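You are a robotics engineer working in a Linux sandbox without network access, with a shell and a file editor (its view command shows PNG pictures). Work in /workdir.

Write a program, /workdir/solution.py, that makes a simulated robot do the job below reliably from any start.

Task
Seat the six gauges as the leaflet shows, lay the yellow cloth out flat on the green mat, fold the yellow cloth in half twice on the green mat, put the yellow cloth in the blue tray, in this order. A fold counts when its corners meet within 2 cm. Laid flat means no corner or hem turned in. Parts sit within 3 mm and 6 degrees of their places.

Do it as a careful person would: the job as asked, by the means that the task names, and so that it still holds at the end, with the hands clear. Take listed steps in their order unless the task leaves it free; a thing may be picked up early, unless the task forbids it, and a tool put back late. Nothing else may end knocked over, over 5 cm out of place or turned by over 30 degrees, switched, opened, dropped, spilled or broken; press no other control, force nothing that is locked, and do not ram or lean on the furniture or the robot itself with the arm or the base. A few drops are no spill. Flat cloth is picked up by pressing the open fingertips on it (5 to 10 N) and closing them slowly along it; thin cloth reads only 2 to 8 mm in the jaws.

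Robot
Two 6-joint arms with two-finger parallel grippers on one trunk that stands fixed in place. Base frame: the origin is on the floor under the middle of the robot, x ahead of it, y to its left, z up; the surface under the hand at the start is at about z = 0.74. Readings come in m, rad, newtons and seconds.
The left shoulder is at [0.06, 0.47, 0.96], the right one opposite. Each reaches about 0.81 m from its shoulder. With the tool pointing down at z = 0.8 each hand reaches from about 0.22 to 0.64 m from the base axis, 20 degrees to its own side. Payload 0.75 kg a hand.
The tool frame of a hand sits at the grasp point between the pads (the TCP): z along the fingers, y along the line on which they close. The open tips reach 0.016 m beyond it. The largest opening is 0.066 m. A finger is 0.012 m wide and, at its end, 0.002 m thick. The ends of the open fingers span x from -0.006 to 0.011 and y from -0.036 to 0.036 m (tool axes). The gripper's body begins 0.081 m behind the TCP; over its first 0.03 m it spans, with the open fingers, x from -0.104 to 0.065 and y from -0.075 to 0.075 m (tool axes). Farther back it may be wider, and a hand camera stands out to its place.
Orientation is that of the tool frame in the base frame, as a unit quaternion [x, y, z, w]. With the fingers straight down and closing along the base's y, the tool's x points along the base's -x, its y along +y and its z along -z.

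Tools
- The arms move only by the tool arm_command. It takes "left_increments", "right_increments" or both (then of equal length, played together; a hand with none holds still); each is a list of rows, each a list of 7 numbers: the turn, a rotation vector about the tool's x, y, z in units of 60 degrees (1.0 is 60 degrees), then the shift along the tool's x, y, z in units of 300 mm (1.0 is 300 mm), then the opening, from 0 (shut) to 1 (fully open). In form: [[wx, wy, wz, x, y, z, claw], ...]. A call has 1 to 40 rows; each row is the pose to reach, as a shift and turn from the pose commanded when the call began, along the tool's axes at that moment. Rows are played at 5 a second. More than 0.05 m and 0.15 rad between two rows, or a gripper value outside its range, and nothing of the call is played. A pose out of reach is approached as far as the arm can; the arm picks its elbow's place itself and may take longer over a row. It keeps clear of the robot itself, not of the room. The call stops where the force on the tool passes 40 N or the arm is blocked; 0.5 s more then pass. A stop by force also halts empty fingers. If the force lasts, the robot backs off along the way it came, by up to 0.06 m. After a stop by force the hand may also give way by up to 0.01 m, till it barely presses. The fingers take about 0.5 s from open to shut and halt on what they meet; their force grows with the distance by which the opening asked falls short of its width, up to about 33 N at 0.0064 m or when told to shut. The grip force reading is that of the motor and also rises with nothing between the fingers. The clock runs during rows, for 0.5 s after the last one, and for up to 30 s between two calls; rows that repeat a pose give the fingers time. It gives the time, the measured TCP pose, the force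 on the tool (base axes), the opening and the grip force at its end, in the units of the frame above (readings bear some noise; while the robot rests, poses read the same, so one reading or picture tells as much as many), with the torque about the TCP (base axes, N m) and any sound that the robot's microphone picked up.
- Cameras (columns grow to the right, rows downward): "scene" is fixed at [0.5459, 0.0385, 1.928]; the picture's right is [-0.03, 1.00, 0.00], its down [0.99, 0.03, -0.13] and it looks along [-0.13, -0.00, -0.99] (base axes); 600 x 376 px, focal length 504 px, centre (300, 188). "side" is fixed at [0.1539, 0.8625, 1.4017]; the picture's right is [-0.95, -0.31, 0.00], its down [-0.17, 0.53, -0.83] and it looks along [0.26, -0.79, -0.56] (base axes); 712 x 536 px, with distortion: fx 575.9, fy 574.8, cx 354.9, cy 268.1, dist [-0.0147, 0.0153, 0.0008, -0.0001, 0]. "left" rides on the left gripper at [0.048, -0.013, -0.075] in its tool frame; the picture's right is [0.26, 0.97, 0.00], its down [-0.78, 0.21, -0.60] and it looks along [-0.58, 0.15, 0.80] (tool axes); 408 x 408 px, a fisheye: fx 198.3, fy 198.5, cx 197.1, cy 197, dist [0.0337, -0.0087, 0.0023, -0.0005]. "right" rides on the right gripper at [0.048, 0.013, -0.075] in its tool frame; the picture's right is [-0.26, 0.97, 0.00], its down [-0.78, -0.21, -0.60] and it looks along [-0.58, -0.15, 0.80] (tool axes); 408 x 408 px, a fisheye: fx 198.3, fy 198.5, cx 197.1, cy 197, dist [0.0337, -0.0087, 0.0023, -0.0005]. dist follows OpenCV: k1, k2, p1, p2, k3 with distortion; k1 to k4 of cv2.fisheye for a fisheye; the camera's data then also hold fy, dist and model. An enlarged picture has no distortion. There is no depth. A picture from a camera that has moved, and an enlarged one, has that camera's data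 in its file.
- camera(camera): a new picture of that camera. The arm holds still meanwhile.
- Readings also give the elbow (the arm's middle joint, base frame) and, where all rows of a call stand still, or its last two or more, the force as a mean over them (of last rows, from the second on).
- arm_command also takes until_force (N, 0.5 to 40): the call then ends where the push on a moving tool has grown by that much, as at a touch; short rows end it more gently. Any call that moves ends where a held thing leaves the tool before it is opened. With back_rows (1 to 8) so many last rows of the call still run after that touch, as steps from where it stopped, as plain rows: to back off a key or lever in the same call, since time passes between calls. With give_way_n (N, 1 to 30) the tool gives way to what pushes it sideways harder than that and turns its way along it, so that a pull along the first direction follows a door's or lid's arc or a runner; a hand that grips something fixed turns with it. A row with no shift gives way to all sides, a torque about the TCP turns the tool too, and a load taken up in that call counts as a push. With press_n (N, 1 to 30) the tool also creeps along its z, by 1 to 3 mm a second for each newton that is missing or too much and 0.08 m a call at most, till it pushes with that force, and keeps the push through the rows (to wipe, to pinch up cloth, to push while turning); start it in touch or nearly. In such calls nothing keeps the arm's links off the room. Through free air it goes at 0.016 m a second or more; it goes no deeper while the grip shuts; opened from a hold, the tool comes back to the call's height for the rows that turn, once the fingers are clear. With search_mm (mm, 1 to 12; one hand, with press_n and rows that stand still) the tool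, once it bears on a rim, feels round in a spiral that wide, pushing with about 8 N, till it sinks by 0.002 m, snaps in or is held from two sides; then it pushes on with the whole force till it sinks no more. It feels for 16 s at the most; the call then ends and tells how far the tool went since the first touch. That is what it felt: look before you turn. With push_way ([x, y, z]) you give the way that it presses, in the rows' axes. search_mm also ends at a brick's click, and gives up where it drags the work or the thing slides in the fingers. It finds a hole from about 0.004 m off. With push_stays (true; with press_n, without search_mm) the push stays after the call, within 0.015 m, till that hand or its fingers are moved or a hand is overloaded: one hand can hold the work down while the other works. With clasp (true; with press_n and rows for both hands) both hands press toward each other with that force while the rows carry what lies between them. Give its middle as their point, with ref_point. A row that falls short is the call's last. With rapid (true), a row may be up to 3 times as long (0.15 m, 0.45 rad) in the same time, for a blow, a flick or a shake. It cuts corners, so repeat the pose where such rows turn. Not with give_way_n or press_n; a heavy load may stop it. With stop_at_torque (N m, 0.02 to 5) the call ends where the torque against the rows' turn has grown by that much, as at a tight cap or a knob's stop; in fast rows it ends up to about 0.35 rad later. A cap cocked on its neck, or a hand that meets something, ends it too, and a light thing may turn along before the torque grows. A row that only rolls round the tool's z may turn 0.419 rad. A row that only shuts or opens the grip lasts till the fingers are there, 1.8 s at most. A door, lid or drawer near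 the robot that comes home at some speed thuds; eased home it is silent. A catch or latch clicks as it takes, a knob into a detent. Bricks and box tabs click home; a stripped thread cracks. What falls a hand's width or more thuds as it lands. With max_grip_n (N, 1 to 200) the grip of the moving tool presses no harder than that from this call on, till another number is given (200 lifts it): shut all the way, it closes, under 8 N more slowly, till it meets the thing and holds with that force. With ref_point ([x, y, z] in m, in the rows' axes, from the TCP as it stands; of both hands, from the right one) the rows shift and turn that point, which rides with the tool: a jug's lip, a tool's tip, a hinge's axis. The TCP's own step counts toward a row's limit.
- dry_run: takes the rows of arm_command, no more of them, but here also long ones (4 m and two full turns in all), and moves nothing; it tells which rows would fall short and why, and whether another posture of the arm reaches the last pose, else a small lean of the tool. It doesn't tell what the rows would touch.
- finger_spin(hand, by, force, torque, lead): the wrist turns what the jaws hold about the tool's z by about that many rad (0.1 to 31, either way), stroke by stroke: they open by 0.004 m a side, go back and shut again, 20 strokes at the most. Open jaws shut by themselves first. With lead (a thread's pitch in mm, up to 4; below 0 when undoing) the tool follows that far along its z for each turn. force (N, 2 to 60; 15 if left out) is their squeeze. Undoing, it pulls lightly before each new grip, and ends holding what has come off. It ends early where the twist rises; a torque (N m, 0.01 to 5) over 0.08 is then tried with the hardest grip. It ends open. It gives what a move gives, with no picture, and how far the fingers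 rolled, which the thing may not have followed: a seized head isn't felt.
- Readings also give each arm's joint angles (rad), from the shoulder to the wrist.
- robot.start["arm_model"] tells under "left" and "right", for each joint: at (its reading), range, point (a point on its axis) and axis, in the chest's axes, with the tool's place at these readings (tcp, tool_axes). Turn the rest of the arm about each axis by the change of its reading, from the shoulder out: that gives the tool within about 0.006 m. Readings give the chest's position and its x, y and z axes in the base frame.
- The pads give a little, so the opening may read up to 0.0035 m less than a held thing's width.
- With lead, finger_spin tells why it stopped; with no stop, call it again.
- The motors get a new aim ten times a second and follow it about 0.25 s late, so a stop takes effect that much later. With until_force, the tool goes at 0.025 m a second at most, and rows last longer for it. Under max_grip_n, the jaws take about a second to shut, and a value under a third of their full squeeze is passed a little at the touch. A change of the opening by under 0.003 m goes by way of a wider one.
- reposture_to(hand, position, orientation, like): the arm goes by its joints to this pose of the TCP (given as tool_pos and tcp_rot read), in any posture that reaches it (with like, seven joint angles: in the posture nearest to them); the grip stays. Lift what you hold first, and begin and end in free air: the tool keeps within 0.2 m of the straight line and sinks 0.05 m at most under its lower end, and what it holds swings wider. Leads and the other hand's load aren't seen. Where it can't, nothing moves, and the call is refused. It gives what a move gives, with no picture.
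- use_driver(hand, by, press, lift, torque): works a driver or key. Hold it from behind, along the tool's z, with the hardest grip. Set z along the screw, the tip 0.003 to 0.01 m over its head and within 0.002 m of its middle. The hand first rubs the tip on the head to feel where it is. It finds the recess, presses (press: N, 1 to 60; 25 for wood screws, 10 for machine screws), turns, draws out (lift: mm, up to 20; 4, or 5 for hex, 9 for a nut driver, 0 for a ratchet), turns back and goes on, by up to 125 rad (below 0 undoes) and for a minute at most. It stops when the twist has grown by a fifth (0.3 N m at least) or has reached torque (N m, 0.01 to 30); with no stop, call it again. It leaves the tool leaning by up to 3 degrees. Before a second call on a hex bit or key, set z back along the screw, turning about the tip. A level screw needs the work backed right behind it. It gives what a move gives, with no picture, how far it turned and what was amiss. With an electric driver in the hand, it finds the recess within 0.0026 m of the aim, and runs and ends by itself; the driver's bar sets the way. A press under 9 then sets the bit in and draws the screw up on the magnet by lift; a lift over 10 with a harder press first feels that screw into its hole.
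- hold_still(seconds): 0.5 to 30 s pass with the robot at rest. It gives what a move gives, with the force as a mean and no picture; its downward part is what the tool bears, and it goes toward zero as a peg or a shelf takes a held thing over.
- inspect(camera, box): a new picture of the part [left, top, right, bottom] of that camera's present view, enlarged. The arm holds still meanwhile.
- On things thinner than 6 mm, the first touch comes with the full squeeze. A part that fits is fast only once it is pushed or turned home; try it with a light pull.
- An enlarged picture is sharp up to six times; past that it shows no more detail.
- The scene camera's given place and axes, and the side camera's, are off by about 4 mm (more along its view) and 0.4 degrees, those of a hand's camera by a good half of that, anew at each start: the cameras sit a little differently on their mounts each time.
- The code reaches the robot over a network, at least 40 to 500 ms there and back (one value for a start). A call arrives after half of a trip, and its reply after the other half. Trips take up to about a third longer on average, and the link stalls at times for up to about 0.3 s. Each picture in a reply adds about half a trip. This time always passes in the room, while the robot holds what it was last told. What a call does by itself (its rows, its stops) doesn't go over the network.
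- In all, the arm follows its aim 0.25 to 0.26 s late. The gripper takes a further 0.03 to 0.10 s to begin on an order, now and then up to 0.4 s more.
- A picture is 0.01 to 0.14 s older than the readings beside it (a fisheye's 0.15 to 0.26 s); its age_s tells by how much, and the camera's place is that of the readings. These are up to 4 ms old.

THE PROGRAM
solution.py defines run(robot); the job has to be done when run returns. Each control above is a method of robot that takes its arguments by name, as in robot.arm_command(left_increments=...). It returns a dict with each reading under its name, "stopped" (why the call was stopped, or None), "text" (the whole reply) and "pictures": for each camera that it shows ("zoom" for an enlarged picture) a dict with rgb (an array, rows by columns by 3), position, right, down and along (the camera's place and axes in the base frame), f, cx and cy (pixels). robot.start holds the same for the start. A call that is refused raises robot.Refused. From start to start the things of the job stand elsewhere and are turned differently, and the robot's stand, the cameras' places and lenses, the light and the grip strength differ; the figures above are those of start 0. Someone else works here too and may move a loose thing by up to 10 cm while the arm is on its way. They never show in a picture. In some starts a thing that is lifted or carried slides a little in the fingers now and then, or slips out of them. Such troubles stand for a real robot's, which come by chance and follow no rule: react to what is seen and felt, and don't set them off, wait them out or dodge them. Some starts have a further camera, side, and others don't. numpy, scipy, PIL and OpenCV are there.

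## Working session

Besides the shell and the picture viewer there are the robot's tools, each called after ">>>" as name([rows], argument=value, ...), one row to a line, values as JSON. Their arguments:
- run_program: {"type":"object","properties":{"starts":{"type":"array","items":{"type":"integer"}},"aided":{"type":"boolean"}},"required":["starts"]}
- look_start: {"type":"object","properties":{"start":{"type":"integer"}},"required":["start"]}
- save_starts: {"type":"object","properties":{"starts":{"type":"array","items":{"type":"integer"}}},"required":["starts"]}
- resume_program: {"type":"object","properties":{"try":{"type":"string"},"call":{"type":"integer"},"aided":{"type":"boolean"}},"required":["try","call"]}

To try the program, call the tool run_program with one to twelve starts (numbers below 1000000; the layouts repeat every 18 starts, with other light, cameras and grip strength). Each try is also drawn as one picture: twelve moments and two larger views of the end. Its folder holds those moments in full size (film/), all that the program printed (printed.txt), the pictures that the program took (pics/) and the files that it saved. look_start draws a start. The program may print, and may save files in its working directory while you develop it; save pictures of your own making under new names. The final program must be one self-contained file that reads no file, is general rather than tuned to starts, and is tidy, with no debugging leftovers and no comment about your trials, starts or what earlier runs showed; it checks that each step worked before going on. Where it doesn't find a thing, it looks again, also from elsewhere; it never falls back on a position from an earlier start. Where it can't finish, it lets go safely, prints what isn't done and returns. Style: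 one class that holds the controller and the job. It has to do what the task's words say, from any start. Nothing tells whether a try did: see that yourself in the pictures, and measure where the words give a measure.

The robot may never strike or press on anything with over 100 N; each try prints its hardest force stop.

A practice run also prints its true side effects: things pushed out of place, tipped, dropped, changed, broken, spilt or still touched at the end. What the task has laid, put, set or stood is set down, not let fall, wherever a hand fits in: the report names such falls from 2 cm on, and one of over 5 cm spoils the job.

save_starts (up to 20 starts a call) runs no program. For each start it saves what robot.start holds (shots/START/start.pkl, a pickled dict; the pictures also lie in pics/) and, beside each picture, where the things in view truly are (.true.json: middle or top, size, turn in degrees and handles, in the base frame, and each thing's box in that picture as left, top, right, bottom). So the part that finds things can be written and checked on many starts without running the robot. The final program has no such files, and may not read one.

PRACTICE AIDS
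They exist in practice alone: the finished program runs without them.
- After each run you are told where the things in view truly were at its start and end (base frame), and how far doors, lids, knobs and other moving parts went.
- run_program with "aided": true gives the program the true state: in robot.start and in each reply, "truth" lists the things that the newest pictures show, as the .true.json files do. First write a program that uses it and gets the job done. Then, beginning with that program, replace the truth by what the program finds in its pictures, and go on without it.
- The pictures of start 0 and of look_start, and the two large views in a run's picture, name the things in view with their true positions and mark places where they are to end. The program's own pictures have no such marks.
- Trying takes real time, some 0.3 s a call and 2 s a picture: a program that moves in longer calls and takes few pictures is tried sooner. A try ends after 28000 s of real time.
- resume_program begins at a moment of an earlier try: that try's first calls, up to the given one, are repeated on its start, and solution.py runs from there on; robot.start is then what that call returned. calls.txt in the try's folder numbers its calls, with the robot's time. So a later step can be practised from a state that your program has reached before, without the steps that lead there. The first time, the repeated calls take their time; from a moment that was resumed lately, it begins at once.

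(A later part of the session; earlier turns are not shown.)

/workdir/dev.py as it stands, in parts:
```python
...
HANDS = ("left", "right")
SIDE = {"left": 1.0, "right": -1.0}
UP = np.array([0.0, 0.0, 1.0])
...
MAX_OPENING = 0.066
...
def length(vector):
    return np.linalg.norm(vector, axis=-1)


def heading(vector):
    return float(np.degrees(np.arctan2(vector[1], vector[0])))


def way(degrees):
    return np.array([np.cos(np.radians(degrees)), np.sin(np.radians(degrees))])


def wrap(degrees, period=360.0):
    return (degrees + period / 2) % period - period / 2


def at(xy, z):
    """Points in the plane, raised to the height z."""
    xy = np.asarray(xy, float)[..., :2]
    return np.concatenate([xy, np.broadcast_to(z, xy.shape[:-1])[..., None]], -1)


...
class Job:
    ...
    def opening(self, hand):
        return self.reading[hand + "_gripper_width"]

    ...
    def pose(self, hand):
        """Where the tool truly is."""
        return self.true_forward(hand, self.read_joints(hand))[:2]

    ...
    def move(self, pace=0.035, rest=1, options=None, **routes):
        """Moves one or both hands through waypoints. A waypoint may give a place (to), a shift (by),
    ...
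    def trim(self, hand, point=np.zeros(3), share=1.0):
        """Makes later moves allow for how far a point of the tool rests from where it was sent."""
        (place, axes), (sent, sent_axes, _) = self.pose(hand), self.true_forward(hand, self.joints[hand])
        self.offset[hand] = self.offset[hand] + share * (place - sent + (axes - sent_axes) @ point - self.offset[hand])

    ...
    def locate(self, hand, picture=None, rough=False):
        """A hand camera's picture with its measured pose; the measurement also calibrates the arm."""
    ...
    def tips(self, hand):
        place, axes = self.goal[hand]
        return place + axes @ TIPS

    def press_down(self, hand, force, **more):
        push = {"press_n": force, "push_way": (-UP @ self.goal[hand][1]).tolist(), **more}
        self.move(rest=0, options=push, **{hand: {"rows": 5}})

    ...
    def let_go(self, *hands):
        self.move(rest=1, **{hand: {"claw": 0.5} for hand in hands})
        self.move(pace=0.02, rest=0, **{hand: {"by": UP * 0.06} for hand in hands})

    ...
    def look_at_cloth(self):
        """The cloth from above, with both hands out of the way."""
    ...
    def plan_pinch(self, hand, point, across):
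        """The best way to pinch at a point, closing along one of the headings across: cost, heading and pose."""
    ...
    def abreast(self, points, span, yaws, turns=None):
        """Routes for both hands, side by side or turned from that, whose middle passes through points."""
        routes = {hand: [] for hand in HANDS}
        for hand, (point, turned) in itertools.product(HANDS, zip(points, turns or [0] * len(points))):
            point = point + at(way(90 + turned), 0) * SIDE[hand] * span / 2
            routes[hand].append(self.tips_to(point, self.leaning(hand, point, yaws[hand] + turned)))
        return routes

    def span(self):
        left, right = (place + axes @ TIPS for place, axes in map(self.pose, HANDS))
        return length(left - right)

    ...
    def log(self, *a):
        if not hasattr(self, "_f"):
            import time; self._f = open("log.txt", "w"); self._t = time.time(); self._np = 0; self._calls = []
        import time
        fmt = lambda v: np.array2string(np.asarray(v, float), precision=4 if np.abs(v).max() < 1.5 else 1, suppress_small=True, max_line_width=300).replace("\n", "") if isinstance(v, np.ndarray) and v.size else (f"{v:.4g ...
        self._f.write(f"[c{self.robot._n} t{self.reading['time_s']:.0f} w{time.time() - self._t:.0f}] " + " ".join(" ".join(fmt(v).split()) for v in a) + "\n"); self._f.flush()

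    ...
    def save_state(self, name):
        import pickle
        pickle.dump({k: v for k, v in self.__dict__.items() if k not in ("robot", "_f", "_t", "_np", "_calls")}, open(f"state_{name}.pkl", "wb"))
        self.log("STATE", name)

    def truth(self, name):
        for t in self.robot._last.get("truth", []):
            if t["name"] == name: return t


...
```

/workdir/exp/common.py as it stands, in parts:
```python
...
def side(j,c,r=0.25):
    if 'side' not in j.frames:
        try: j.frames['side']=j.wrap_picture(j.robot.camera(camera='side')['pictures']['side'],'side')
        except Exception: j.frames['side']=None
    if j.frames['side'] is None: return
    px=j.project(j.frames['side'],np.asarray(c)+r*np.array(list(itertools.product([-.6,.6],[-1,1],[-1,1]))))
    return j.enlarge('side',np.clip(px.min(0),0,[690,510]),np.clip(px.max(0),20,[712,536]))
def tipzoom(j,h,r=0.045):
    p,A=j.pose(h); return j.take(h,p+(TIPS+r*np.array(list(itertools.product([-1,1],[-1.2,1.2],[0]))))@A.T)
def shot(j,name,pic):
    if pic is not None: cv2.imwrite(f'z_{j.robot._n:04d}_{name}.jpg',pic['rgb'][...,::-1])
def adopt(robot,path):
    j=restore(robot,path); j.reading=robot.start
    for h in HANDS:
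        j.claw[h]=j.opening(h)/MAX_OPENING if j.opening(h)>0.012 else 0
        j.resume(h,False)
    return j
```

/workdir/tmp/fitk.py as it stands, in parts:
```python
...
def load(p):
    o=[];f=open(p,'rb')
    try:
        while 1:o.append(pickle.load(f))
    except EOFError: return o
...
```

```bash
cd /workdir && cat exp/e12.py exp/common.py src/dbg.py build.py go.sh lg.sh cl.py zs.py
```

```text
def grips(j,cloth,aid=True):
    tips=j.find_tips(cloth); O=cloth['outline']; t=j.truth('yellow cloth')
    if aid and t:
        k=np.array(t['own_corners'])
        for tip in tips: tip['odds']=0.9 if length(k[:,:2]-tip['at']).min()<0.015 else 0.1
    out=list(tips)
    for i in range(0,len(O)-10,25):
        if all(abs(wrap(i-tip['index'],len(O)))>20 for tip in tips):
            a,b=O[(i+15)%len(O)]-O[i],O[i]-O[i-15]
            if abs(wrap(heading(a)-heading(b)))<30: out.append(dict(at=O[i],index=i,inward=heading(a+b)+90,sharp=False,odds=0.0))
    return out
def pinch_plan(j,h,g,other,st):
    if not g['sharp']: return j.plan_pinch(h,g['at']+0.01*way(g['inward']),[(g['inward'],0)])
    e,n=sorted([g['inward']+45,g['inward']-45],key=lambda v:abs(wrap(v-heading(other-g['at']))))
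    p=g['at']+st['ds']*way(e)+st['dh']*way(n)
    return j.plan_pinch(h,p,[(e,0),(g['inward']+90,5),(g['inward'],15),(n,15)] if st['axis']=='any' else [({'e':e,'x':g['inward']+90,'n':n}[st['axis']],0)])
def choose(j,cloth,G,styles):
    N=len(cloth['outline']); C=[]
    for a,b in itertools.permutations(G,2):
        d=length(a['at']-b['at']); turned=wrap(heading(a['at']-b['at'])-90)
        if not 0.14<d<0.325 or abs(turned)>100 or max(a['odds'],b['odds'])==0: continue
        arc=abs(wrap(a['index']-b['index'],N))*MAP_STEP
        v=1.5*max(a['odds'],b['odds'])+min(a['odds'],b['odds'])+0.2*(a['sharp']+b['sharp'])+2*min(d,0.3)/0.3-min(1.5,8*(arc/d-1))-abs(turned)/300-(a['at']+b['at'])[0]
        C.append((v,a,b))
    best=(-np.inf,)
    for v,a,b in sorted(C,key=lambda c:-c[0])[:40]:
        if v<best[0]: break
        P={'left':pinch_plan(j,'left',a,b['at'],styles['left'])}
        if P['left'][1] is None: continue
        P['right']=pinch_plan(j,'right',b,a['at'],styles['right'])
        if P['right'][1] is None: continue
        v-=(P['left'][0]+P['right'][0])/150
        if v>best[0] and j.hand_gap([(P[h][2]['to'],P[h][2]['axes']) for h in HANDS])>0.025: best=v,a,b,P
    return best
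def lay(j,turned,yaws,endz,pics,slack=0.0):
    m=j.mat; y=np.clip(0,m[1]-0.03,m[1]); L,R=j.tips('left'),j.tips('right'); span=min(length(L-R)-0.005,0.25); mid=(L+R)/2
    c=np.array([max(0.3,m[0]-0.15),y,HANG_Z])
    j.move(pace=0.035,**j.abreast([at(mid,0.84),at(0.7*mid+0.3*c,0.93),at(0.3*mid+0.7*c,1.02),c],span,yaws,[turned,turned*0.67,turned*0.33,0]))
    span=j.tauten(c,span,yaws)-slack
    if not all(map(j.holds_cloth,HANDS)): j.log('LOST',j.opening('left'),j.opening('right'))
    for far in m[0]+np.arange(0.16,0.05,-0.01):
        try: end=j.abreast([np.array([far,y,endz])],span,yaws)
        except Trouble: continue
        if all(e[0]['axes'][2,2]<-0.68 and j.clearance(e[0]['to'],e[0]['axes'],0.033,j.around)>0.008 for e in end.values()): break
    start=max(0.24,far-0.39); j.log('LAY far',far-m[0],'start',start-m[0],'span',span,'endz',endz,yaws['left'],yaws['right'])
    X=lambda x,z: np.array([x,y,z])
    j.move(pace=0.025,rest=4,**j.abreast([X(start,1.05)],span,yaws))
    if pics: shot(j,'hang',side(j,X(start,0.92),0.2))
    j.move(pace=0.022,rest=1,**j.abreast([X(start+0.03,1.02),X(start+0.12,0.93),X(far-0.12,0.81),X(far-0.05,endz+0.015),X(far,endz)],span,yaws))
    if pics:
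        shot(j,'end',side(j,X(far-0.03,0.76),0.13))
        for h in HANDS: shot(j,'end'+h,tipzoom(j,h))
    j.let_go(*HANDS)
def run(robot):
    j=Job(Spy(robot)); j.log('go'); j.survey(); j.calibrate(); m=j.mat; rng=np.random.default_rng(int(robot.start['left_tool_pos'][0]*1e5))
    j.look_at_gauges(j.tiles)
    for n in range(9):
      try:
        cloth=j.look_at_cloth(); t=j.truth('yellow cloth'); j.log('CLOTH',n,'area',cloth['area']/0.09,t and t['lies_open'],t and t['top_z']); j.save_state(f'n{n}')
        G=grips(j,cloth); fine=cloth['area']>0.072
        styles={h:dict(axis=str(rng.choice(['e','e','x'])),dh=rng.choice([.003,.007,.012]),ds=rng.choice([.004,.009,.014]),op=rng.choice([.04,.05,.06])) if fine else dict(axis='any',dh=.011,ds=.012,op=.05) for h in HANDS}
        best=choose(j,cloth,G,styles)
        if len(best)>1:
            v,a,b,P=best; turned=wrap(heading(a['at']-b['at'])-90); j.log('TWO',v,a['odds'],b['odds'],'d',length(a['at']-b['at']),'turned',turned,[round(wrap(P[h][1]+90-c['inward'],180)) for h,c in zip(HANDS,(a,b))],*[' '.join(map(str,s.values())) for s in styles.values()])
            j.dump('pair',a=a['at'],b=b['at'],styles=styles)
            ok=True
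            for h,g in zip(HANDS,(a,b)):
                pose=P[h][2]
                ok=j.pinch(h,pose,styles[h]['op']) or j.pinch(h,dict(pose,to=pose['to']+at(0.008*way(g['inward']),0)),0.06)
                if not ok: break
                if fine: shot(j,'pin'+h,tipzoom(j,h))
            if not ok: j.let_go(*HANDS); continue
            lay(j,turned,{h:P[h][1]-turned for h in HANDS},rng.choice([0.749,0.757,0.765]),fine)
        else:
            bycorner=rng.random()<0.5
            plans=[(pinch_plan(j,h,g,cloth['middle'],dict(axis='any',dh=.012,ds=.012)),h,g) for g in G for h in HANDS if abs(g['at'][1]-0.47*SIDE[h])<0.6]
            (cost,yaw,pose),h,g=min(plans,key=lambda v:0.3*v[0][0]+(-50 if bycorner else 50)*v[2]['odds']); j.log('ONE',h,g['odds'],cost)
            j.dump('pair',a=g['at'],b=g['at'],styles=None)
            if not j.pinch(h,pose): j.let_go(h); continue
            j.trail(h,yaw)
      except Trouble as e:
        j.log('TROUBLE',e)
        with contextlib.suppress(Trouble): j.let_go(*HANDS)
    cloth=j.look_at_cloth(); t=j.truth('yellow cloth'); j.log('CLOTH',9,'area',cloth['area']/0.09,t and t['lies_open'],t and t['top_z']); j.save_state('end')

def over(j,r=0.23,c=None,z=0.74):
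    c=j.mat if c is None else c
    p=j.take('scene',at(c+r*np.array([[1,1],[1,-1],[-1,1],[-1,-1]]),z)); return p
def side(j,c,r=0.25):
    if 'side' not in j.frames:
        try: j.frames['side']=j.wrap_picture(j.robot.camera(camera='side')['pictures']['side'],'side')
        except Exception: j.frames['side']=None
    if j.frames['side'] is None: return
    px=j.project(j.frames['side'],np.asarray(c)+r*np.array(list(itertools.product([-.6,.6],[-1,1],[-1,1]))))
    return j.enlarge('side',np.clip(px.min(0),0,[690,510]),np.clip(px.max(0),20,[712,536]))
def tipzoom(j,h,r=0.045):
    p,A=j.pose(h); return j.take(h,p+(TIPS+r*np.array(list(itertools.product([-1,1],[-1.2,1.2],[0]))))@A.T)
def shot(j,name,pic):
    if pic is not None: cv2.imwrite(f'z_{j.robot._n:04d}_{name}.jpg',pic['rgb'][...,::-1])
def adopt(robot,path):
    j=restore(robot,path); j.reading=robot.start
    for h in HANDS:
        j.claw[h]=j.opening(h)/MAX_OPENING if j.opening(h)>0.012 else 0
        j.resume(h,False)
    return j
    # debugging aids (not in the final build)
    def log(self, *a):
        if not hasattr(self, "_f"):
            import time; self._f = open("log.txt", "w"); self._t = time.time(); self._np = 0; self._calls = []
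        import time
        fmt = lambda v: np.array2string(np.asarray(v, float), precision=4 if np.abs(v).max() < 1.5 else 1, suppress_small=True, max_line_width=300).replace("\n", "") if isinstance(v, np.ndarray) and v.size else (f"{v:.4g}" if isinstance(v, (float, np.floating)) else str(v))
        self._f.write(f"[c{self.robot._n} t{self.reading['time_s']:.0f} w{time.time() - self._t:.0f}] " + " ".join(" ".join(fmt(v).split()) for v in a) + "\n"); self._f.flush()

    def trace_call(self, rows, options):
        r = self.reading
        import pickle
        with open("calls.pkl", "ab") as f:
            for h in rows: pickle.dump(dict(h=h, aim=self.inverse(h, *self.aim[h], self.read_joints(h), true=False), q=self.read_joints(h), J=self.forward(h, self.read_joints(h))[2], F=r[h + "_ft_force"], T=r[h + "_torque"], opt=options, stopped=r["stopped"]), f)
        extra = [l for l in r["text"].split("\n") if not l.startswith(("time_s", "left_", "right_", "chest", "left joints", "right joints", "stops so far"))]
        self.log("  mv", len(next(iter(rows.values()))), *[f"{h[0]}:{np.round(self.pose(h)[0], 3).tolist()} e{np.round((self.pose(h)[0] - self.goal[h][0]) * 1e3, 1).tolist()} F{np.round(r[h + '_ft_force']).astype(int).tolist()} w{self.opening(h) * 1e3:.1f} g{r[h + '_finger_force']}".replace(", ", ",") for h in rows], *([options] if options else []), *extra)

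    def trace_picture(self, camera, picture):
        pass

    def dump(self, name, **data):
        import pickle
        self.log("dump", name)
        pickle.dump(data, open(f"d_{self.robot._n:04d}_{name}.pkl", "wb"))

    def save_state(self, name):
        import pickle
        pickle.dump({k: v for k, v in self.__dict__.items() if k not in ("robot", "_f", "_t", "_np", "_calls")}, open(f"state_{name}.pkl", "wb"))
        self.log("STATE", name)

    def truth(self, name):
        for t in self.robot._last.get("truth", []):
            if t["name"] == name: return t


    def before_pinch(self, hand, pose):
        t = self.truth("yellow cloth")
        if t:
            p = pose["to"] + pose["axes"] @ TIPS; k = np.array(t["own_corners"]); c = k[length(k - p).argmin()]
            self.log("corner-from-pinch", hand, (c - p) * 1e3)
"""build.py [final | experiment.py]"""
import sys,glob,re,os
os.chdir('/workdir')
arg=sys.argv[1] if len(sys.argv)>1 else None
parts=[open(f).read() for f in sorted(glob.glob('src/p*.py'))]
consts=''; inits=''
for i,p in enumerate(parts):
    m=re.search(r'#BEGIN CONSTANTS\n(.*?)#END CONSTANTS\n',p,re.S)
    if m: consts+='\n'+m.group(1); p=p.replace(m.group(0),'')
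    parts[i]=p
src=''.join(parts).replace('#CONSTANTS\n',consts).replace('        #INIT\n',open('src/init.txt').read())
if arg=='final':
    src='\n'.join(l for l in src.split('\n') if '#dbg' not in l).rstrip()+'\n\n\ndef run(robot):\n    Job(robot).run()\n'
    open('solution.py','w').write(src)
else:
    src+=open('src/dbg.py').read()+'''
class Spy:
    def __init__(s,r): s.r=r; s.start=r.start; s.Refused=r.Refused; s._n=0; s._last=r.start
    def __getattr__(s,k):
        def f(**kw):
            s._n+=1; o=getattr(s.r,k)(**kw)
            if 'truth' in o: s._last=o
            return o
        return f
def restore(robot,path):
    import pickle
    j=Job.__new__(Job); j.__dict__.update(pickle.load(open(path,'rb'))); j.robot=Spy(robot)
    j.seated=[BYNAME[g[0]] for g in getattr(j,'seated',[])]
    for k in ('places',): setattr(j,k,{BYNAME[g[0]]:v for g,v in getattr(j,k,{}).items()})
    j.__dict__.setdefault('offset',{h:np.zeros(3) for h in HANDS})
    return j
BYNAME={g.name:g for g in GAUGES}
import copyreg; copyreg.pickle(Gauge,lambda g:(tuple,(tuple(g),)))
cv2.setNumThreads(1)
'''
    open('dev.py','w').write(src)
    open('solution.py','w').write(src+(open(arg).read() if arg else 'def run(robot):\n    Job(Spy(robot)).run()\n'))
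#!/bin/bash
cd /workdir; cat exp/common.py exp/$1.py > tmp/e.py; python3 build.py tmp/e.py; python3 -m py_compile solution.py
#!/bin/bash
# lg.sh [start] : log of newest run
cd /workdir; d=$(ls -d runs/*_start${1:-*} | tail -1); cut -c1-${W:-200} $d/log.txt | tr -s ' '
"""cl.py RUN [cols] [w]: sheet of the cloth views of a run, one row a start"""
import sys,glob,pickle,numpy as np,cv2
from PIL import Image
w=int(sys.argv[2]) if len(sys.argv)>2 else 150
rows=[]
for d in sorted(glob.glob(f'/workdir/runs/{sys.argv[1]}*')):
    r=[]
    for f in sorted(glob.glob(d+'/d_*_cloth.pkl')):
        D=pickle.load(open(f,'rb')); c=D['cloth']; im=c['image'].copy()
        if D['truth']:
            for k in D['truth']['own_corners']: cv2.circle(im,tuple(((np.array(k[:2])-c['origin'])[::-1]*1000).astype(int).tolist()),9,(255,0,255),2)
        T=np.full((440,440,3),60,np.uint8); im=im[:440,:440]; T[:im.shape[0],:im.shape[1]]=im
        T=cv2.resize(T,(w,w),interpolation=cv2.INTER_AREA); cv2.putText(T,d.split('start')[1]+':'+f.split('_')[-2].lstrip('0'),(2,w-4),0,0.4,(255,255,255),1); r.append(T)
    if r: rows.append(r)
n=int(sys.argv[3]) if len(sys.argv)>3 else max(map(len,rows))
rows=[r[i:i+n] for r in rows for i in range(0,len(r),n)]
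Image.fromarray(np.vstack([np.hstack(r+[np.zeros((w,w,3),np.uint8)]*(n-len(r))) for r in rows])).save('/workdir/tmp/sheet.png')
"""zs.py RUNGLOB [cols] [w] [pattern]: sheet of z_*.jpg shots"""
import sys; sys.path.insert(0,'/workdir/tmp')
from off import *
a=sys.argv+[None]*4
F=sorted(glob.glob(f'/workdir/runs/{a[1]}*/z_*{a[4] or ""}*')); ims=[]
w=int(a[3] or 300)
for f in F:
    i=np.array(Image.open(f)); i=cv2.resize(i,(w,int(i.shape[0]*w/i.shape[1])),interpolation=cv2.INTER_AREA); cv2.putText(i,f.split('start')[1].split('/')[0]+':'+f.split('z_')[-1][:-4].lstrip('0'),(2,12),0,0.45,(255,255,255),1); ims.append(i)
show(ims,int(a[2] or 6))
```

```bash
cd /workdir && cat src/p2_see.py
```

```text
    # ---------------------------------------------------------------- cameras

    def wrap_picture(self, raw, camera):
        """A picture with its colours balanced and its camera's data in one place."""
        axes = turn(turn_of(np.array([raw["right"], raw["down"], raw["along"]])))
        rgb = np.clip(raw["rgb"] * self.gain.get(camera, 1.0), 0, 255).astype(np.uint8)
        return {"rgb": rgb, "place": np.array(raw["position"], float), "axes": axes,
                "f": np.array([raw["f"], raw.get("fy", raw["f"])]), "centre": np.array([raw["cx"], raw["cy"]]) - 0.5,
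                "fisheye": np.array(raw["dist"]) if raw.get("model") == "fisheye" else None}

    @staticmethod
    def project(picture, points):
        local = (np.asarray(points) - picture["place"]) @ picture["axes"].T
        if picture["fisheye"] is None:
            flat = local[..., :2] / np.maximum(local[..., 2:], 1e-3)
        else:
            angle = np.arctan2(length(local[..., :2]), local[..., 2])
            flat = unit(local[..., :2]) * (angle * np.polyval([*picture["fisheye"][::-1], 1], angle ** 2))[..., None]
        return flat * picture["f"] + picture["centre"]

    @staticmethod
    def rays(picture, pixels):
        """Unit rays through pixels, in the camera's own axes."""
        flat = (np.asarray(pixels, float) - picture["centre"]) / picture["f"]
        if picture["fisheye"] is None:
            return unit(at(flat, 1.0))
        radius = angle = length(flat)
        for _ in range(4):
            angle = radius / np.polyval([*picture["fisheye"][::-1], 1], angle ** 2)
        return at(unit(flat) * np.sin(angle)[..., None], np.cos(angle))

    def on_plane(self, picture, pixels, z):
        rays = self.rays(picture, pixels) @ picture["axes"]
        return picture["place"] + rays * ((z - picture["place"][2]) / np.minimum(rays[..., 2], -1e-3))[..., None]

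    def sample(self, picture, points, image=None):
        """What a picture shows at a grid of points, and which of them it shows."""
        image = picture["rgb"] if image is None else image
        pixels = self.project(picture, points).astype(np.float32)
        seen = ((pixels > 0.5) & (pixels < np.array(image.shape[1::-1]) - 1.5)).all(-1)
        if picture["fisheye"] is not None:
            seen &= length(pixels - picture["centre"]) < 215
        return cv2.remap(image, pixels, None, cv2.INTER_LINEAR, borderMode=cv2.BORDER_REPLICATE), seen

    @staticmethod
    def plane(corner, shape, z, step=MAP_STEP):
        """A level grid of points: rows run along x, columns along y."""
        return at(np.asarray(corner)[:2] + step * np.moveaxis(np.indices(shape), 0, -1), z)

    def take(self, camera, points=None):
        """A new picture; with points, an enlarged one that shows them. Its pose is the best one known."""
        if points is None:
            picture = self.frames[camera] = self.wrap_picture(self.robot.camera(camera=camera)["pictures"][camera], camera)
        else:
            frame = self.frames[camera]
            if camera in HANDS:
                frame = dict(frame, **self.camera_pose(camera, *self.pose(camera)))
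            size = np.array(frame["rgb"].shape[1::-1])
            pixels = self.project(frame, np.reshape(points, (-1, 3)))
            low = np.clip(pixels.min(0), 0, size - 24)
            picture = self.enlarge(camera, low, np.clip(pixels.max(0), low + 24, size))
        if camera in HANDS:
            picture["joints"] = self.picture_joints(camera, picture)
            picture.update(self.camera_pose(camera, *self.true_forward(camera, picture["joints"])[:2]))
        elif self.scene_pose:
            picture.update(self.scene_pose)
        self.trace_picture(camera, picture)  #dbg
        return picture

    def enlarge(self, camera, low, high):
        reply = self.robot.inspect(camera=camera, box=[*map(float, low), *map(float, high)])
        return self.wrap_picture(reply["pictures"]["zoom"], camera)

    def picture_joints(self, hand, picture):
        """The joint readings that belong to a hand camera's stated pose."""
        axes = picture["axes"].T @ self.mount[hand]["turn"]
        place = picture["place"] - axes @ self.mount[hand]["place"]
        return self.inverse(hand, place, axes, self.read_joints(hand), true=False)

    def camera_pose(self, hand, place, axes):
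        mount = self.mount[hand]
        return {"place": place + axes @ (mount["place"] + mount["shift"]), "axes": mount["turn"] @ axes.T}

    def tool_pose(self, hand, picture):
        mount = self.mount[hand]
        axes = picture["axes"].T @ mount["turn"]
        return picture["place"] - axes @ (mount["place"] + mount["shift"]), axes

    # ---------------------------------------------------------------- colours

    @staticmethod
    def tints(rgb, sigma=0.8):
        """Redness, yellowness and lightness as logarithms, so that shade leaves the first two alone."""
        log = np.log(blur(rgb, sigma).astype(np.float32) + 6)
        return log[..., 0] - log[..., 1], log[..., 1] - log[..., 2], log[..., 1]

    def is_mat(self, rgb):
        red, yellow, light = self.tints(rgb)
        return (red < -0.2) & (yellow > 0.04) & (yellow < 0.5) & (light > 3.3)

    def is_wood(self, rgb):
        red, yellow, light = self.tints(rgb)
        return (red > 0.07) & (red < 0.33) & (yellow > 0.14) & (yellow < 0.62) & (light > 4.3)

    def is_bench(self, rgb, margin):
        bare = cv2.morphologyEx((self.is_mat(rgb) | self.is_wood(rgb)).astype(np.uint8), cv2.MORPH_CLOSE, disc(margin + 1))
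        return cv2.erode(cv2.morphologyEx(bare, cv2.MORPH_OPEN, disc(margin + 2)), disc(margin))

    def balance(self, camera):
        """Sets a camera's colour gains so that the mat has its known colour."""
        self.gain.pop(camera, None)
        picture = self.take(camera)
        mat = cv2.erode(largest_blob(self.is_mat(picture["rgb"])).astype(np.uint8), disc(3)) > 0
        if mat.sum() < 500:
            raise Trouble(f"the {camera} camera does not show the green mat")
        self.gain[camera] = MAT_COLOUR / np.median(picture["rgb"][mat], axis=0)
        picture["rgb"] = np.clip(picture["rgb"] * self.gain[camera], 0, 255).astype(np.uint8)
        return picture

    # ---------------------------------------------------------------- the map of the bench

    def mosaic(self, pictures, points):
        image = np.zeros((*points.shape[:2], 3), np.uint8)
        for picture in pictures:
            part, seen = self.sample(picture, points)
            image[seen] = part[seen]
        return image

    def take_tiles(self, low, high):
        """Enlarged overhead pictures that cover a part of the bench at about the map's fineness."""
        frame = self.frames["scene"]
        full = np.array(frame["rgb"].shape[1::-1])
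        size = full / min(6.0, (frame["place"][2] - TABLE_Z) / frame["f"][0] / MAP_STEP)
        shape = np.ceil((np.asarray(high) - low) / 0.02).astype(int) + 1
        pixels = self.project(frame, self.plane(low, shape, TABLE_Z, 0.02)).reshape(-1, 2)
        pixels = pixels[((pixels > 0) & (pixels < full)).all(1)]
        tiles = []
        while len(pixels) > 3:
            top = pixels[:, 1].min() - 2
            corner = np.array([pixels[pixels[:, 1] < top + size[1] - 2, 0].min() - 2, top])
            corner = np.clip(corner, 0, full - size)
            tiles.append(dict(self.enlarge("scene", corner, corner + size), **self.scene_pose))
            pixels = pixels[~((pixels >= corner) & (pixels <= corner + size)).all(1)]
        return tiles

    def find_mat(self, pictures):
        """The mat's middle and turn, and points on its edges with the side that each belongs to."""
        points = self.plane(MAP_ORIGIN, MAP_SHAPE, MAT_Z)
        image = self.mosaic(pictures, points)
        mask = largest_blob(cv2.morphologyEx(self.is_mat(image).astype(np.uint8), cv2.MORPH_OPEN, disc(4)))
        if mask.sum() * MAP_STEP ** 2 < 0.05:
            raise Trouble("the green mat is not in view")
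        middle, _, angle = cv2.minAreaRect(outline_of(mask).astype(np.float32))
        middle, angle = MAP_ORIGIN + np.array(middle) * MAP_STEP, wrap(angle, 90)
        colour = blur(image.astype(np.float32), 0.7)
        excess = colour[..., 0] - colour[..., 1]
        offsets, edges = np.arange(-14, 14.1, 0.25) * 1e-3, []
        for side in range(4):
            out, along = way(angle + 90 * side), way(angle + 90 * side + 90)
            for slide in np.linspace(-0.17, 0.17, 35):
                line = middle + slide * along + (MAT_SIZE[side % 2] / 2 + offsets[:, None]) * out
                values = ndimage.map_coordinates(excess, ((line - MAP_ORIGIN) / MAP_STEP).T, order=1)
                inner, outer = values[:12].mean(), values[-12:].mean()
                if inner < -20 and outer > 15:
                    edges.append((side, line[np.argmax(values > (inner + outer) / 2)]))
        return middle, angle, edges

    def survey(self):
        """Maps the bench; the mat's known size corrects the overhead camera's pose."""
        self.park(*HANDS)
        frame = self.balance("scene")
        self.scene_pose = {"place": frame["place"], "axes": frame["axes"]}
        middle = self.find_mat([frame])[0]
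        tiles = self.take_tiles(middle + [-0.23, -0.52], middle + [0.21, 0.62])
        middle, angle, edges = self.find_mat([frame] + tiles)
        sides = np.array([side for side, _ in edges])
        pixels = self.project(frame, at([point for _, point in edges], MAT_Z))

        def posed(change):
            return {"place": frame["place"] + change[:3], "axes": frame["axes"] @ turn(change[3:6])}

        def misses(change):
            points = self.on_plane(dict(frame, **posed(change)), pixels, MAT_Z)[:, :2] - middle - change[6:8]
            gaps = (points * way(angle + change[8] + 90 * sides).T).sum(1) - MAT_SIZE[sides % 2] / 2
            return np.r_[gaps / 0.001, change[:6] / [0.004, 0.004, 0.012, 0.007, 0.007, 0.007]]

        change = optimize.least_squares(misses, np.zeros(9), loss="soft_l1", x_scale=0.01).x
        self.scene_pose = posed(change)
        self.mat, self.mat_yaw = middle + change[6:8], angle + change[8]
        self.log("survey", change, self.mat, self.mat_yaw, len(tiles))  #dbg
        for picture in [frame] + tiles:
            picture.update(self.scene_pose)
        grid = self.plane(MAP_ORIGIN, MAP_SHAPE, TABLE_Z)
        self.mat_mask = self.on_mat(grid).astype(np.uint8)
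        grid[..., 2] += (MAT_Z - TABLE_Z) * cv2.dilate(self.mat_mask, disc(3))
        self.tiles = [frame] + tiles
        image = self.mosaic(self.tiles, grid)
        image = np.dstack([image, 255 * self.is_bench(image, 3)]).astype(np.uint8)
        self.map = [image, blur(image, 1.5), blur(image, 4)]

    def on_mat(self, points, margin=0.0):
        local = (np.asarray(points)[..., :2] - self.mat) @ np.array([way(self.mat_yaw), way(self.mat_yaw + 90)]).T
        return (np.abs(local) < MAT_SIZE / 2 - margin).all(-1)

    def ground(self, point):
        return MAT_Z if self.on_mat(point) else TABLE_Z

    # ---------------------------------------------------------------- where a hand truly is

    def map_view(self, place, axes, rays, pixel_angle):
        """The map as a camera would see it, which pixels show bare bench, and their distances."""
        world = rays @ axes.astype(np.float32)
        sink = np.minimum(world[..., 2], -0.02)

        def hit(z):
            distance = ((z - place[2]) / sink).astype(np.float32)
            cell = (place[:2] - MAP_ORIGIN).astype(np.float32) + distance[..., None] * world[..., :2]
            return distance, np.ascontiguousarray(cell[..., ::-1] / np.float32(MAP_STEP))

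        (near, near_cell), (far, far_cell) = hit(MAT_Z), hit(TABLE_Z)
        raised = (cv2.remap(self.mat_mask, near_cell, None, cv2.INTER_NEAREST)
                  | cv2.remap(self.mat_mask, far_cell, None, cv2.INTER_NEAREST)) > 0
        distance, cell = np.where(raised, near, far), np.where(raised[..., None], near_cell, far_cell)
        footprint = distance * pixel_angle / np.sqrt(-sink) / MAP_STEP
        image = cv2.remap(self.map[0], cell, None, cv2.INTER_LINEAR)
        for least, level in zip((2.5, 7), self.map[1:]):
            image = np.where((footprint > least)[..., None], cv2.remap(level, cell, None, cv2.INTER_LINEAR), image)
        return image[..., :3], (image[..., 3] > 200) & (sink < -0.15), distance

    @staticmethod
    def texture(rgb, mask, fine, coarse):
        """Band-passed lightness and redness of a picture's masked part, with even contrast."""
        log = np.log(rgb.astype(np.float32) + 8)
        layers = np.dstack([log[..., 0] + log[..., 1], 2 * (log[..., 0] - log[..., 1])]) * mask[..., None]
        weights = [blur(mask, sigma)[..., None] + 1e-4 for sigma in (fine, coarse)]
        layers = blur(layers, fine) / weights[0] - blur(layers, coarse) / weights[1]
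        return layers / np.sqrt(blur((layers ** 2).sum(-1) * mask, coarse)[..., None] / weights[1] + 0.03 ** 2)

    def match_map(self, picture, rough):
        """Aligns a hand camera's picture with the map: its pose, the likeness and the pose's covariance."""
        place, axes = picture["place"], picture["axes"]
        bench = 255 * self.is_bench(picture["rgb"], 2)
        prior = np.diag(1 / np.repeat([0.02, 0.08] if rough else [0.003, 0.012], 3) ** 2)
        levels = [(4, 3, 12, 6), (4, 1.2, 5, 5)] * rough + [(2, 1.5, 6, 2), (2, 1, 4, 3), (1, 1, 4, 3)]
        for step, fine, coarse, rounds in levels:
            size = (picture["rgb"].shape[1] // step, picture["rgb"].shape[0] // step)
            pixels = np.moveaxis(np.indices(size[::-1]), 0, -1)[..., ::-1] * step + (step - 1) / 2
            rays = self.rays(picture, pixels).astype(np.float32)
            image = cv2.resize(picture["rgb"], size, interpolation=cv2.INTER_AREA)
            bare = cv2.resize(bench, size, interpolation=cv2.INTER_AREA) > 200
            slopes = [slope / (slope ** 2).sum(-1, keepdims=True) for slope in np.gradient(rays, axis=(0, 1))]
            for _ in range(rounds):
                view, known, distance = self.map_view(place, axes, rays, step / picture["f"][0])
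                mask = (known & bare).astype(np.float32)
                seen, mapped = self.texture(image, mask, fine, coarse), self.texture(view, mask, fine, coarse)
                used = cv2.erode(mask, disc(1)) > 0
                if used.sum() * step ** 2 < 3000:
                    return picture["place"], picture["axes"], 0.0, None
                edges = np.gradient((seen + mapped) / 2, axis=(0, 1))
                pull = sum(edge[used][..., None] * slope[used][:, None] for edge, slope in zip(edges, slopes))
                effect = np.concatenate([pull / distance[used][:, None, None], np.cross(rays[used][:, None], pull)], -1)
                effect, miss = effect.reshape(-1, 6), (seen - mapped)[used].ravel()
                both, one, other = (blur((a * b).sum(-1) * mask, coarse)[used]
                                    for a, b in ((seen, mapped), (seen, seen), (mapped, mapped)))
                trust = 0.1 + np.clip(both / np.sqrt(one * other + 1e-6), 0, 1) ** 2 if step < 4 else 1 + 0 * both
                weighted = effect.T * (np.repeat(trust, 2) / (1 + miss ** 2) / (30 * fine ** 2))
                information = weighted @ effect + prior
                drift = np.r_[axes @ (place - picture["place"]), turn_of(picture["axes"] @ axes.T)]
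                change = np.linalg.solve(information, weighted @ miss - prior @ drift)
                place, axes = place + change[:3] @ axes, turn(-change[3:]) @ axes
        likeness = (seen * mapped)[used].sum() / np.sqrt((seen ** 2)[used].sum() * (mapped ** 2)[used].sum())
        return place, axes, likeness, np.linalg.inv(information)

    def locate(self, hand, picture=None, rough=False):
        """A hand camera's picture with its measured pose; the measurement also calibrates the arm."""
        picture = picture or self.take(hand)
        place, axes, likeness, covariance = self.match_map(picture, rough)
        picture["located"] = bool(likeness > (0.5 if rough else 0.3))
        self.log("locate", hand, round(likeness, 2), (place - picture["place"]) * 1e3, np.degrees(turn_of(axes.T @ picture["axes"])))  #dbg
        if picture["located"]:
            picture.update(place=place, axes=axes)
            tool = self.tool_pose(hand, picture)
            carry = np.kron(np.eye(2), axes.T)
            carry[:3, 3:] = np.cross(axes, tool[0] - place).T
            noise = carry @ covariance @ carry.T + np.diag(np.repeat([0.0006, 0.002], 3) ** 2)
            for _ in range(1 + rough):
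                self.learn_pose(hand, picture["joints"], *tool, noise * (1 + rough))
        return picture

    def find_fingertips(self, hand, picture):
        """Corrects the hand camera's place on the gripper by where it sees the open fingers' tips."""
        place, axes = self.tool_pose(hand, picture)
        tips = np.array([[TIP_CORNER, side * self.opening(hand) / 2, TIP_LENGTH - 0.001] for side in (-1, 1)])
        light = picture["rgb"].max(-1).astype(np.float32)
        found = []
        for tip in tips:
            guess, ahead = self.project(picture, place + (tip + [[0, 0, 0], [0.005, -0.1 * tip[1], 0]]) @ axes.T)
            pixels = guess + np.moveaxis(np.indices((145, 145)), 0, -1) * 0.25 - 18
            values = cv2.remap(light, pixels.astype(np.float32), None, cv2.INTER_CUBIC)
            dark, bright = np.percentile(values, [8, 70])
            if bright < dark + 40:
                return
            finger = pixels[largest_blob(values < (dark + bright) / 2)]
            found.append(finger[np.argmax(finger @ unit(ahead - guess))])

        def misses(shift):
            moved = dict(picture, place=place + axes @ (self.mount[hand]["place"] + shift))
            return np.r_[(self.project(moved, place + tips @ axes.T) - found).ravel(), shift / 0.004]

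        fit = optimize.least_squares(misses, np.zeros(3), x_scale=0.001)
        self.log("tips", hand, fit.x * 1e3, fit.fun)  #dbg
        if np.abs(fit.fun[:4]).max() < 2.5 and length(fit.x) < 0.012:
            self.mount[hand]["shift"] = fit.x

    def calibrate(self):
        """Looks at the bench from several poses with both hands to learn their errors."""
        views = [(-0.1, 0.14, 0.99, 0, 0), (-0.12, 0.3, 0.93, 25, 0), (0.04, 0.25, 0.94, -10, 25), (-0.1, 0.17, 0.92, -25, 15)]
        located = dict.fromkeys(HANDS, 0)
        for x, y, z, yaw, pitch in views:
            routes = {}
            for hand in HANDS:
                place = at(self.mat + [x, y * SIDE[hand]], z)
                axes = self.easy_axes(hand, place, self.bearing(hand, place) + yaw * SIDE[hand], pitch)
                routes[hand] = {"to": place, "axes": axes, "claw": 1.0}
            self.move(pace=0.045, rest=2, **routes)
            for hand in HANDS:
                picture = None
                if hand not in self.gain:
                    picture = self.balance(hand)
                    self.find_fingertips(hand, picture)
                located[hand] += self.locate(hand, picture, rough=located[hand] < 3)["located"]
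        if min(located.values()) < 2:
            raise Trouble("the hands cannot find their place over the bench")
```

```bash
cd /workdir && python3 cl.py 029 150 10 && python3 -c "
import json
d=json.load(open('shots/0/pics/000_scene.true.json')) if __import__('os').path.exists('shots/0/pics/000_scene.true.json') else None
print([t for t in (d if isinstance(d,list) else d.get('things',[])) if 'cloth' in t['name'] or 'tray' in t['name']])
"; ls shots/0 shots/0/pics
```

```text
[{'name': 'yellow cloth', 'centre': [0.371, -0.418, 0.763], 'corners': [[0.286, -0.414, 0.754], [0.326, -0.487, 0.742], [0.44, -0.466, 0.757], [0.435, -0.321, 0.741]], 'top_z': 0.803, 'own_corners': [[0.286, -0.414, 0.754], [0.326, -0.487, 0.742], [0.335, -0.472, 0.775], [0.435, -0.321, 0.741]], 'lies_open': 0.2, 'box': [77, 139, 148, 209]}, {'name': 'cloth tray', 'top': [0.586, -0.365, 0.744], 'size': [0.202, 0.202], 'yaw': -90.0}]
shots/0:
pics
start.pkl

shots/0/pics:
000_left.json
000_left.png
000_left.true.json
000_right.json
000_right.png
000_right.true.json
000_scene.json
000_scene.png
000_scene.true.json
000_side.json
000_side.png
000_side.true.json
```

View /workdir/start0/pics/000_side.png

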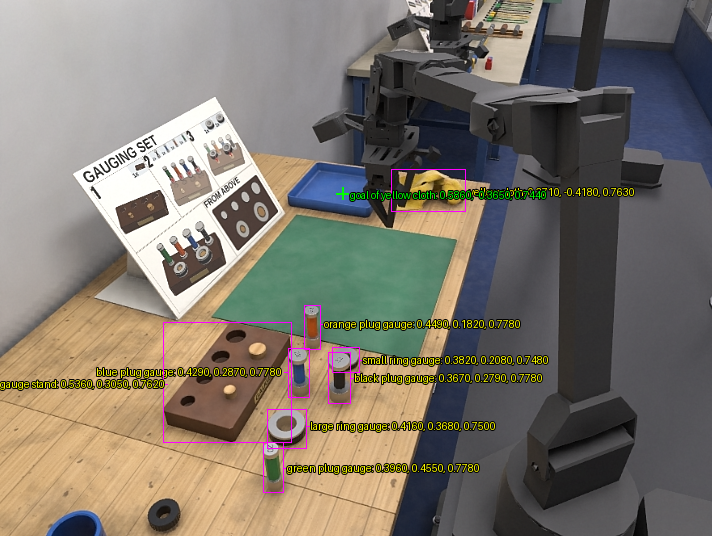

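View /workdir/tmp/sheet.png

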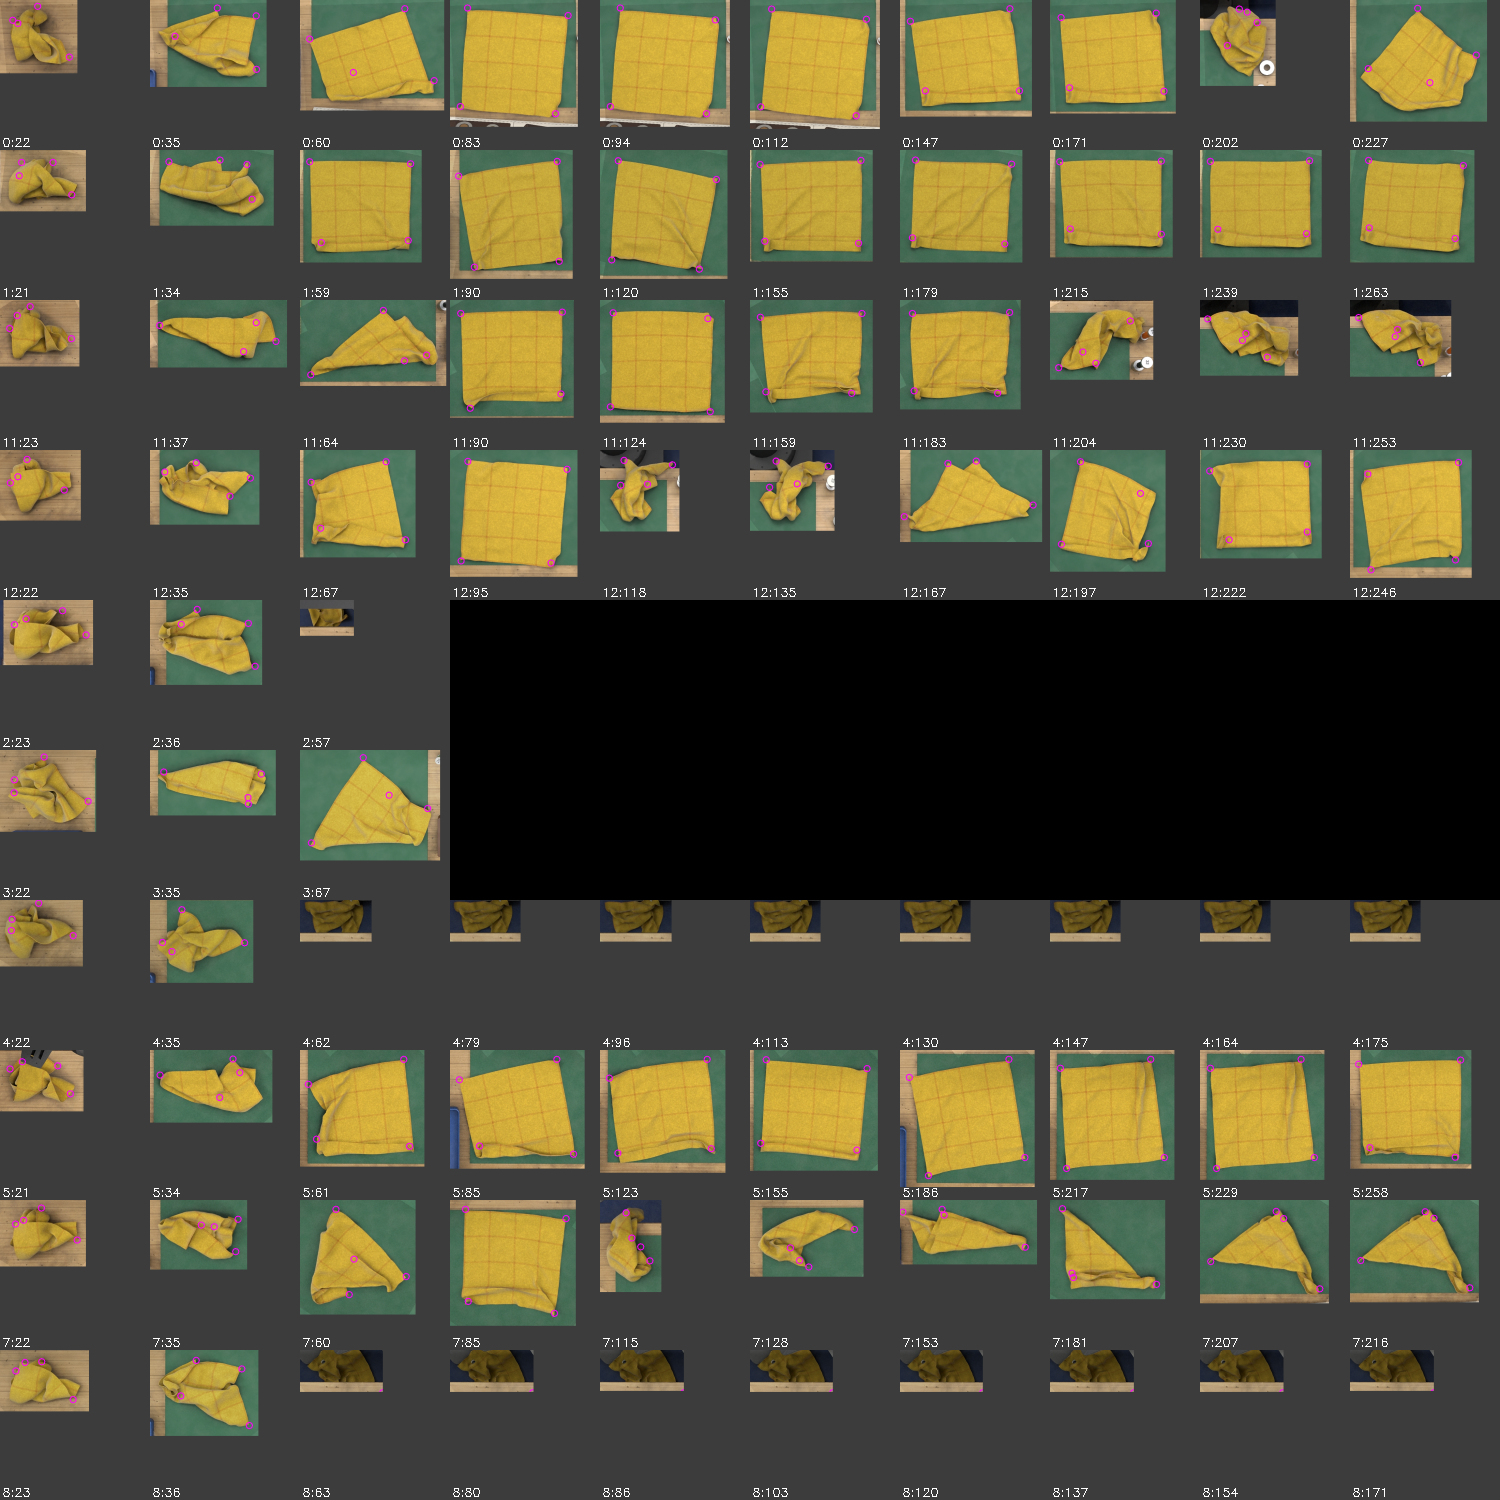

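```bash
cd /workdir && cat >> exp/common.py <<'EOF'
def corners_of(j,cloth):
    """near-left, near-right, far-right, far-left"""
    O=cloth['outline']; ang=wrap(cv2.minAreaRect((O*1000).astype(np.float32))[2],90)
    return np.array([O[np.argmax(O@way(ang+d))] for d in (135,225,315,45)])
def report(j,name):
    cloth=j.look_at_cloth(); t=j.truth('yellow cloth'); C=corners_of(j,cloth)
    j.log('CLOTH',name,'area',cloth['area']/0.09,'sides',length(C-np.roll(C,1,0)),t and t['lies_open'],t and t['top_z'],t and np.array(t['own_corners'])[:,:2]-j.mat)
    cv2.imwrite(f'z_{j.robot._n:04d}_{name}.jpg',cloth['image'][...,::-1]); j.save_state(name)
    return cloth,C
def pinch_both(j,poses,op=0.05,force=6,lift=0.025,pics=False):
    H=list(poses); R={}
    for h in H:
        p=poses[h]; R[h]=[{'to':at(p['to'],0.90),'axes':p['axes'],'claw':op/MAX_OPENING},{'to':p['to']+UP*0.035}]
    j.move(**R)
    for h in H: j.locate(h); j.trim(h)
    j.move(pace=0.012,**{h:{'to':poses[h]['to']+UP*0.005} for h in H})
    for h in H: j.press_down(h,force)
    if pics:
        for h in H: shot(j,'pre'+h,tipzoom(j,h))
    try: j.move(rest=0,**{h:{'claw':0,'rows':3} for h in H})
    except Trouble: j.move(rest=0,**{h:{'claw':0} for h in H})
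    try: j.move(pace=0.012,**{h:{'by':UP*lift} for h in H})
    except Trouble as e: j.log('lift',e)
    for h in H:
        place,axes=j.aim[h]; j.aim[h]=place+UP*(j.pose(h)[0]-j.goal[h][0]),axes
    j.log('PINCH',*[(j.opening(h),j.reading[h+'_finger_force']) for h in H])
    if pics:
        for h in H: shot(j,'pin'+h,tipzoom(j,h))
    return all(map(j.holds_cloth,H))
def near_poses(j,C,axis,ds,dh):
    P={}; Y={}
    for h,a,b in (('left',C[0],C[1]),('right',C[1],C[0])):
        e=heading(b-a); n=e+90*SIDE[h]; p=a+ds*way(e)+dh*way(n)
        cost,Y[h],P[h]=j.plan_pinch(h,p,[({'e':e,'n':n,'x':e-45*SIDE[h]+180,'d':e+45*SIDE[h]}[axis],0)])
        j.log('plan',h,cost,Y[h])
    return P,Y
EOF
cat > exp/e14.py <<'EOF'
def fine(j,C,axis,ds,dh,op,endz=0.752):
    P,Y=near_poses(j,C,axis,ds,dh); turned=wrap(heading(C[0]-C[1])-90)
    if not pinch_both(j,P,op,pics=True): j.let_go(*HANDS); return
    m=j.mat; y=np.clip(0,m[1]-0.03,m[1]); L,R=j.tips('left'),j.tips('right'); span=length(L-R)-0.004; mid=(L+R)/2
    yaws={h:Y[h]-turned for h in HANDS}; X=lambda x,z: np.array([m[0]+x,y,z])
    c=X(0.15,1.07)
    j.move(pace=0.03,rest=4,**j.abreast([0.7*mid+0.3*c,0.3*mid+0.7*c,c],span,yaws,[turned*0.67,turned*0.33,0]))
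    shot(j,'hang',side(j,X(0.15,0.92),0.2)); j.log('span',span,j.span())
    j.move(pace=0.022,rest=1,**j.abreast([X(0.12,1.02),X(0.03,0.92),X(-0.08,0.81),X(-0.13,endz+0.012),X(-0.165,endz)],span,yaws))
    shot(j,'end',side(j,X(-0.13,0.76),0.15))
    for h in HANDS: shot(j,'end'+h,tipzoom(j,h))
    j.move(rest=1,**{h:{'claw':0.5} for h in HANDS})
    for h in HANDS: shot(j,'open'+h,tipzoom(j,h))
    j.move(pace=0.02,rest=0,**{h:{'by':UP*0.06} for h in HANDS})
def run(robot):
    j=adopt(robot,'/workdir/runs/029_start1/state_n2.pkl')
    cloth,C=report(j,'a')
    fine(j,C,'n',0.012,0.010,0.05)
    cloth,C=report(j,'b')
    fine(j,C,'n',0.012,0.018,0.05)
    cloth,C=report(j,'c')
EOF
./go.sh e14
```

```text
(no output)
```

>>> resume_program(try="029_start1", call=59, aided=true)

```text
start 1: the program ran to its end; ended at 193 s after 53 calls; force stops 0; side effects: none; picture: runs/034_start1/film.png
truly, at the start (base frame, m): green plug gauge middle [0.341, 0.231, 0.778], turned -74.0 degrees; orange plug gauge middle [0.33, 0.326, 0.778], turned -102.0 degrees; blue plug gauge middle [0.43, 0.564, 0.778], turned 67.0 degrees; black plug gauge middle [0.47, 0.445, 0.778], turned -1.0 degrees; small ring gauge middle [0.372, 0.417, 0.748], turned -155.0 degrees; large ring gauge middle [0.526, 0.507, 0.75], turned 5.0 degrees; yellow cloth middle [0.414, -0.378, 0.759], its own corners [[0.354, -0.329, 0.765], [0.393, -0.428, 0.742], [0.354, -0.422, 0.741], [0.449, -0.274, 0.741]], 19% lying open; green mat top [0.511, 0.02, 0.743], turned 90.0 degrees; cloth tray top [0.636, -0.315, 0.744], turned -90.0 degrees; gauge stand middle [0.586, 0.355, 0.762], turned -90.0 degrees
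truly, at the end (base frame, m): green plug gauge middle [0.341, 0.231, 0.778], turned -74.0 degrees; orange plug gauge middle [0.33, 0.326, 0.778], turned -102.0 degrees; blue plug gauge middle [0.43, 0.564, 0.778], turned 67.0 degrees; black plug gauge middle [0.47, 0.445, 0.778], turned -1.0 degrees; small ring gauge middle [0.372, 0.417, 0.748], turned -155.0 degrees; large ring gauge middle [0.526, 0.507, 0.75], turned 5.0 degrees; yellow cloth middle [0.465, 0.008, 0.746], its own corners [[0.601, 0.162, 0.745], [0.329, 0.136, 0.748], [0.333, -0.143, 0.744], [0.604, -0.115, 0.767]], 90% lying open; green mat top [0.511, 0.02, 0.743], turned 90.0 degrees; cloth tray top [0.636, -0.315, 0.744], turned -90.0 degrees
```

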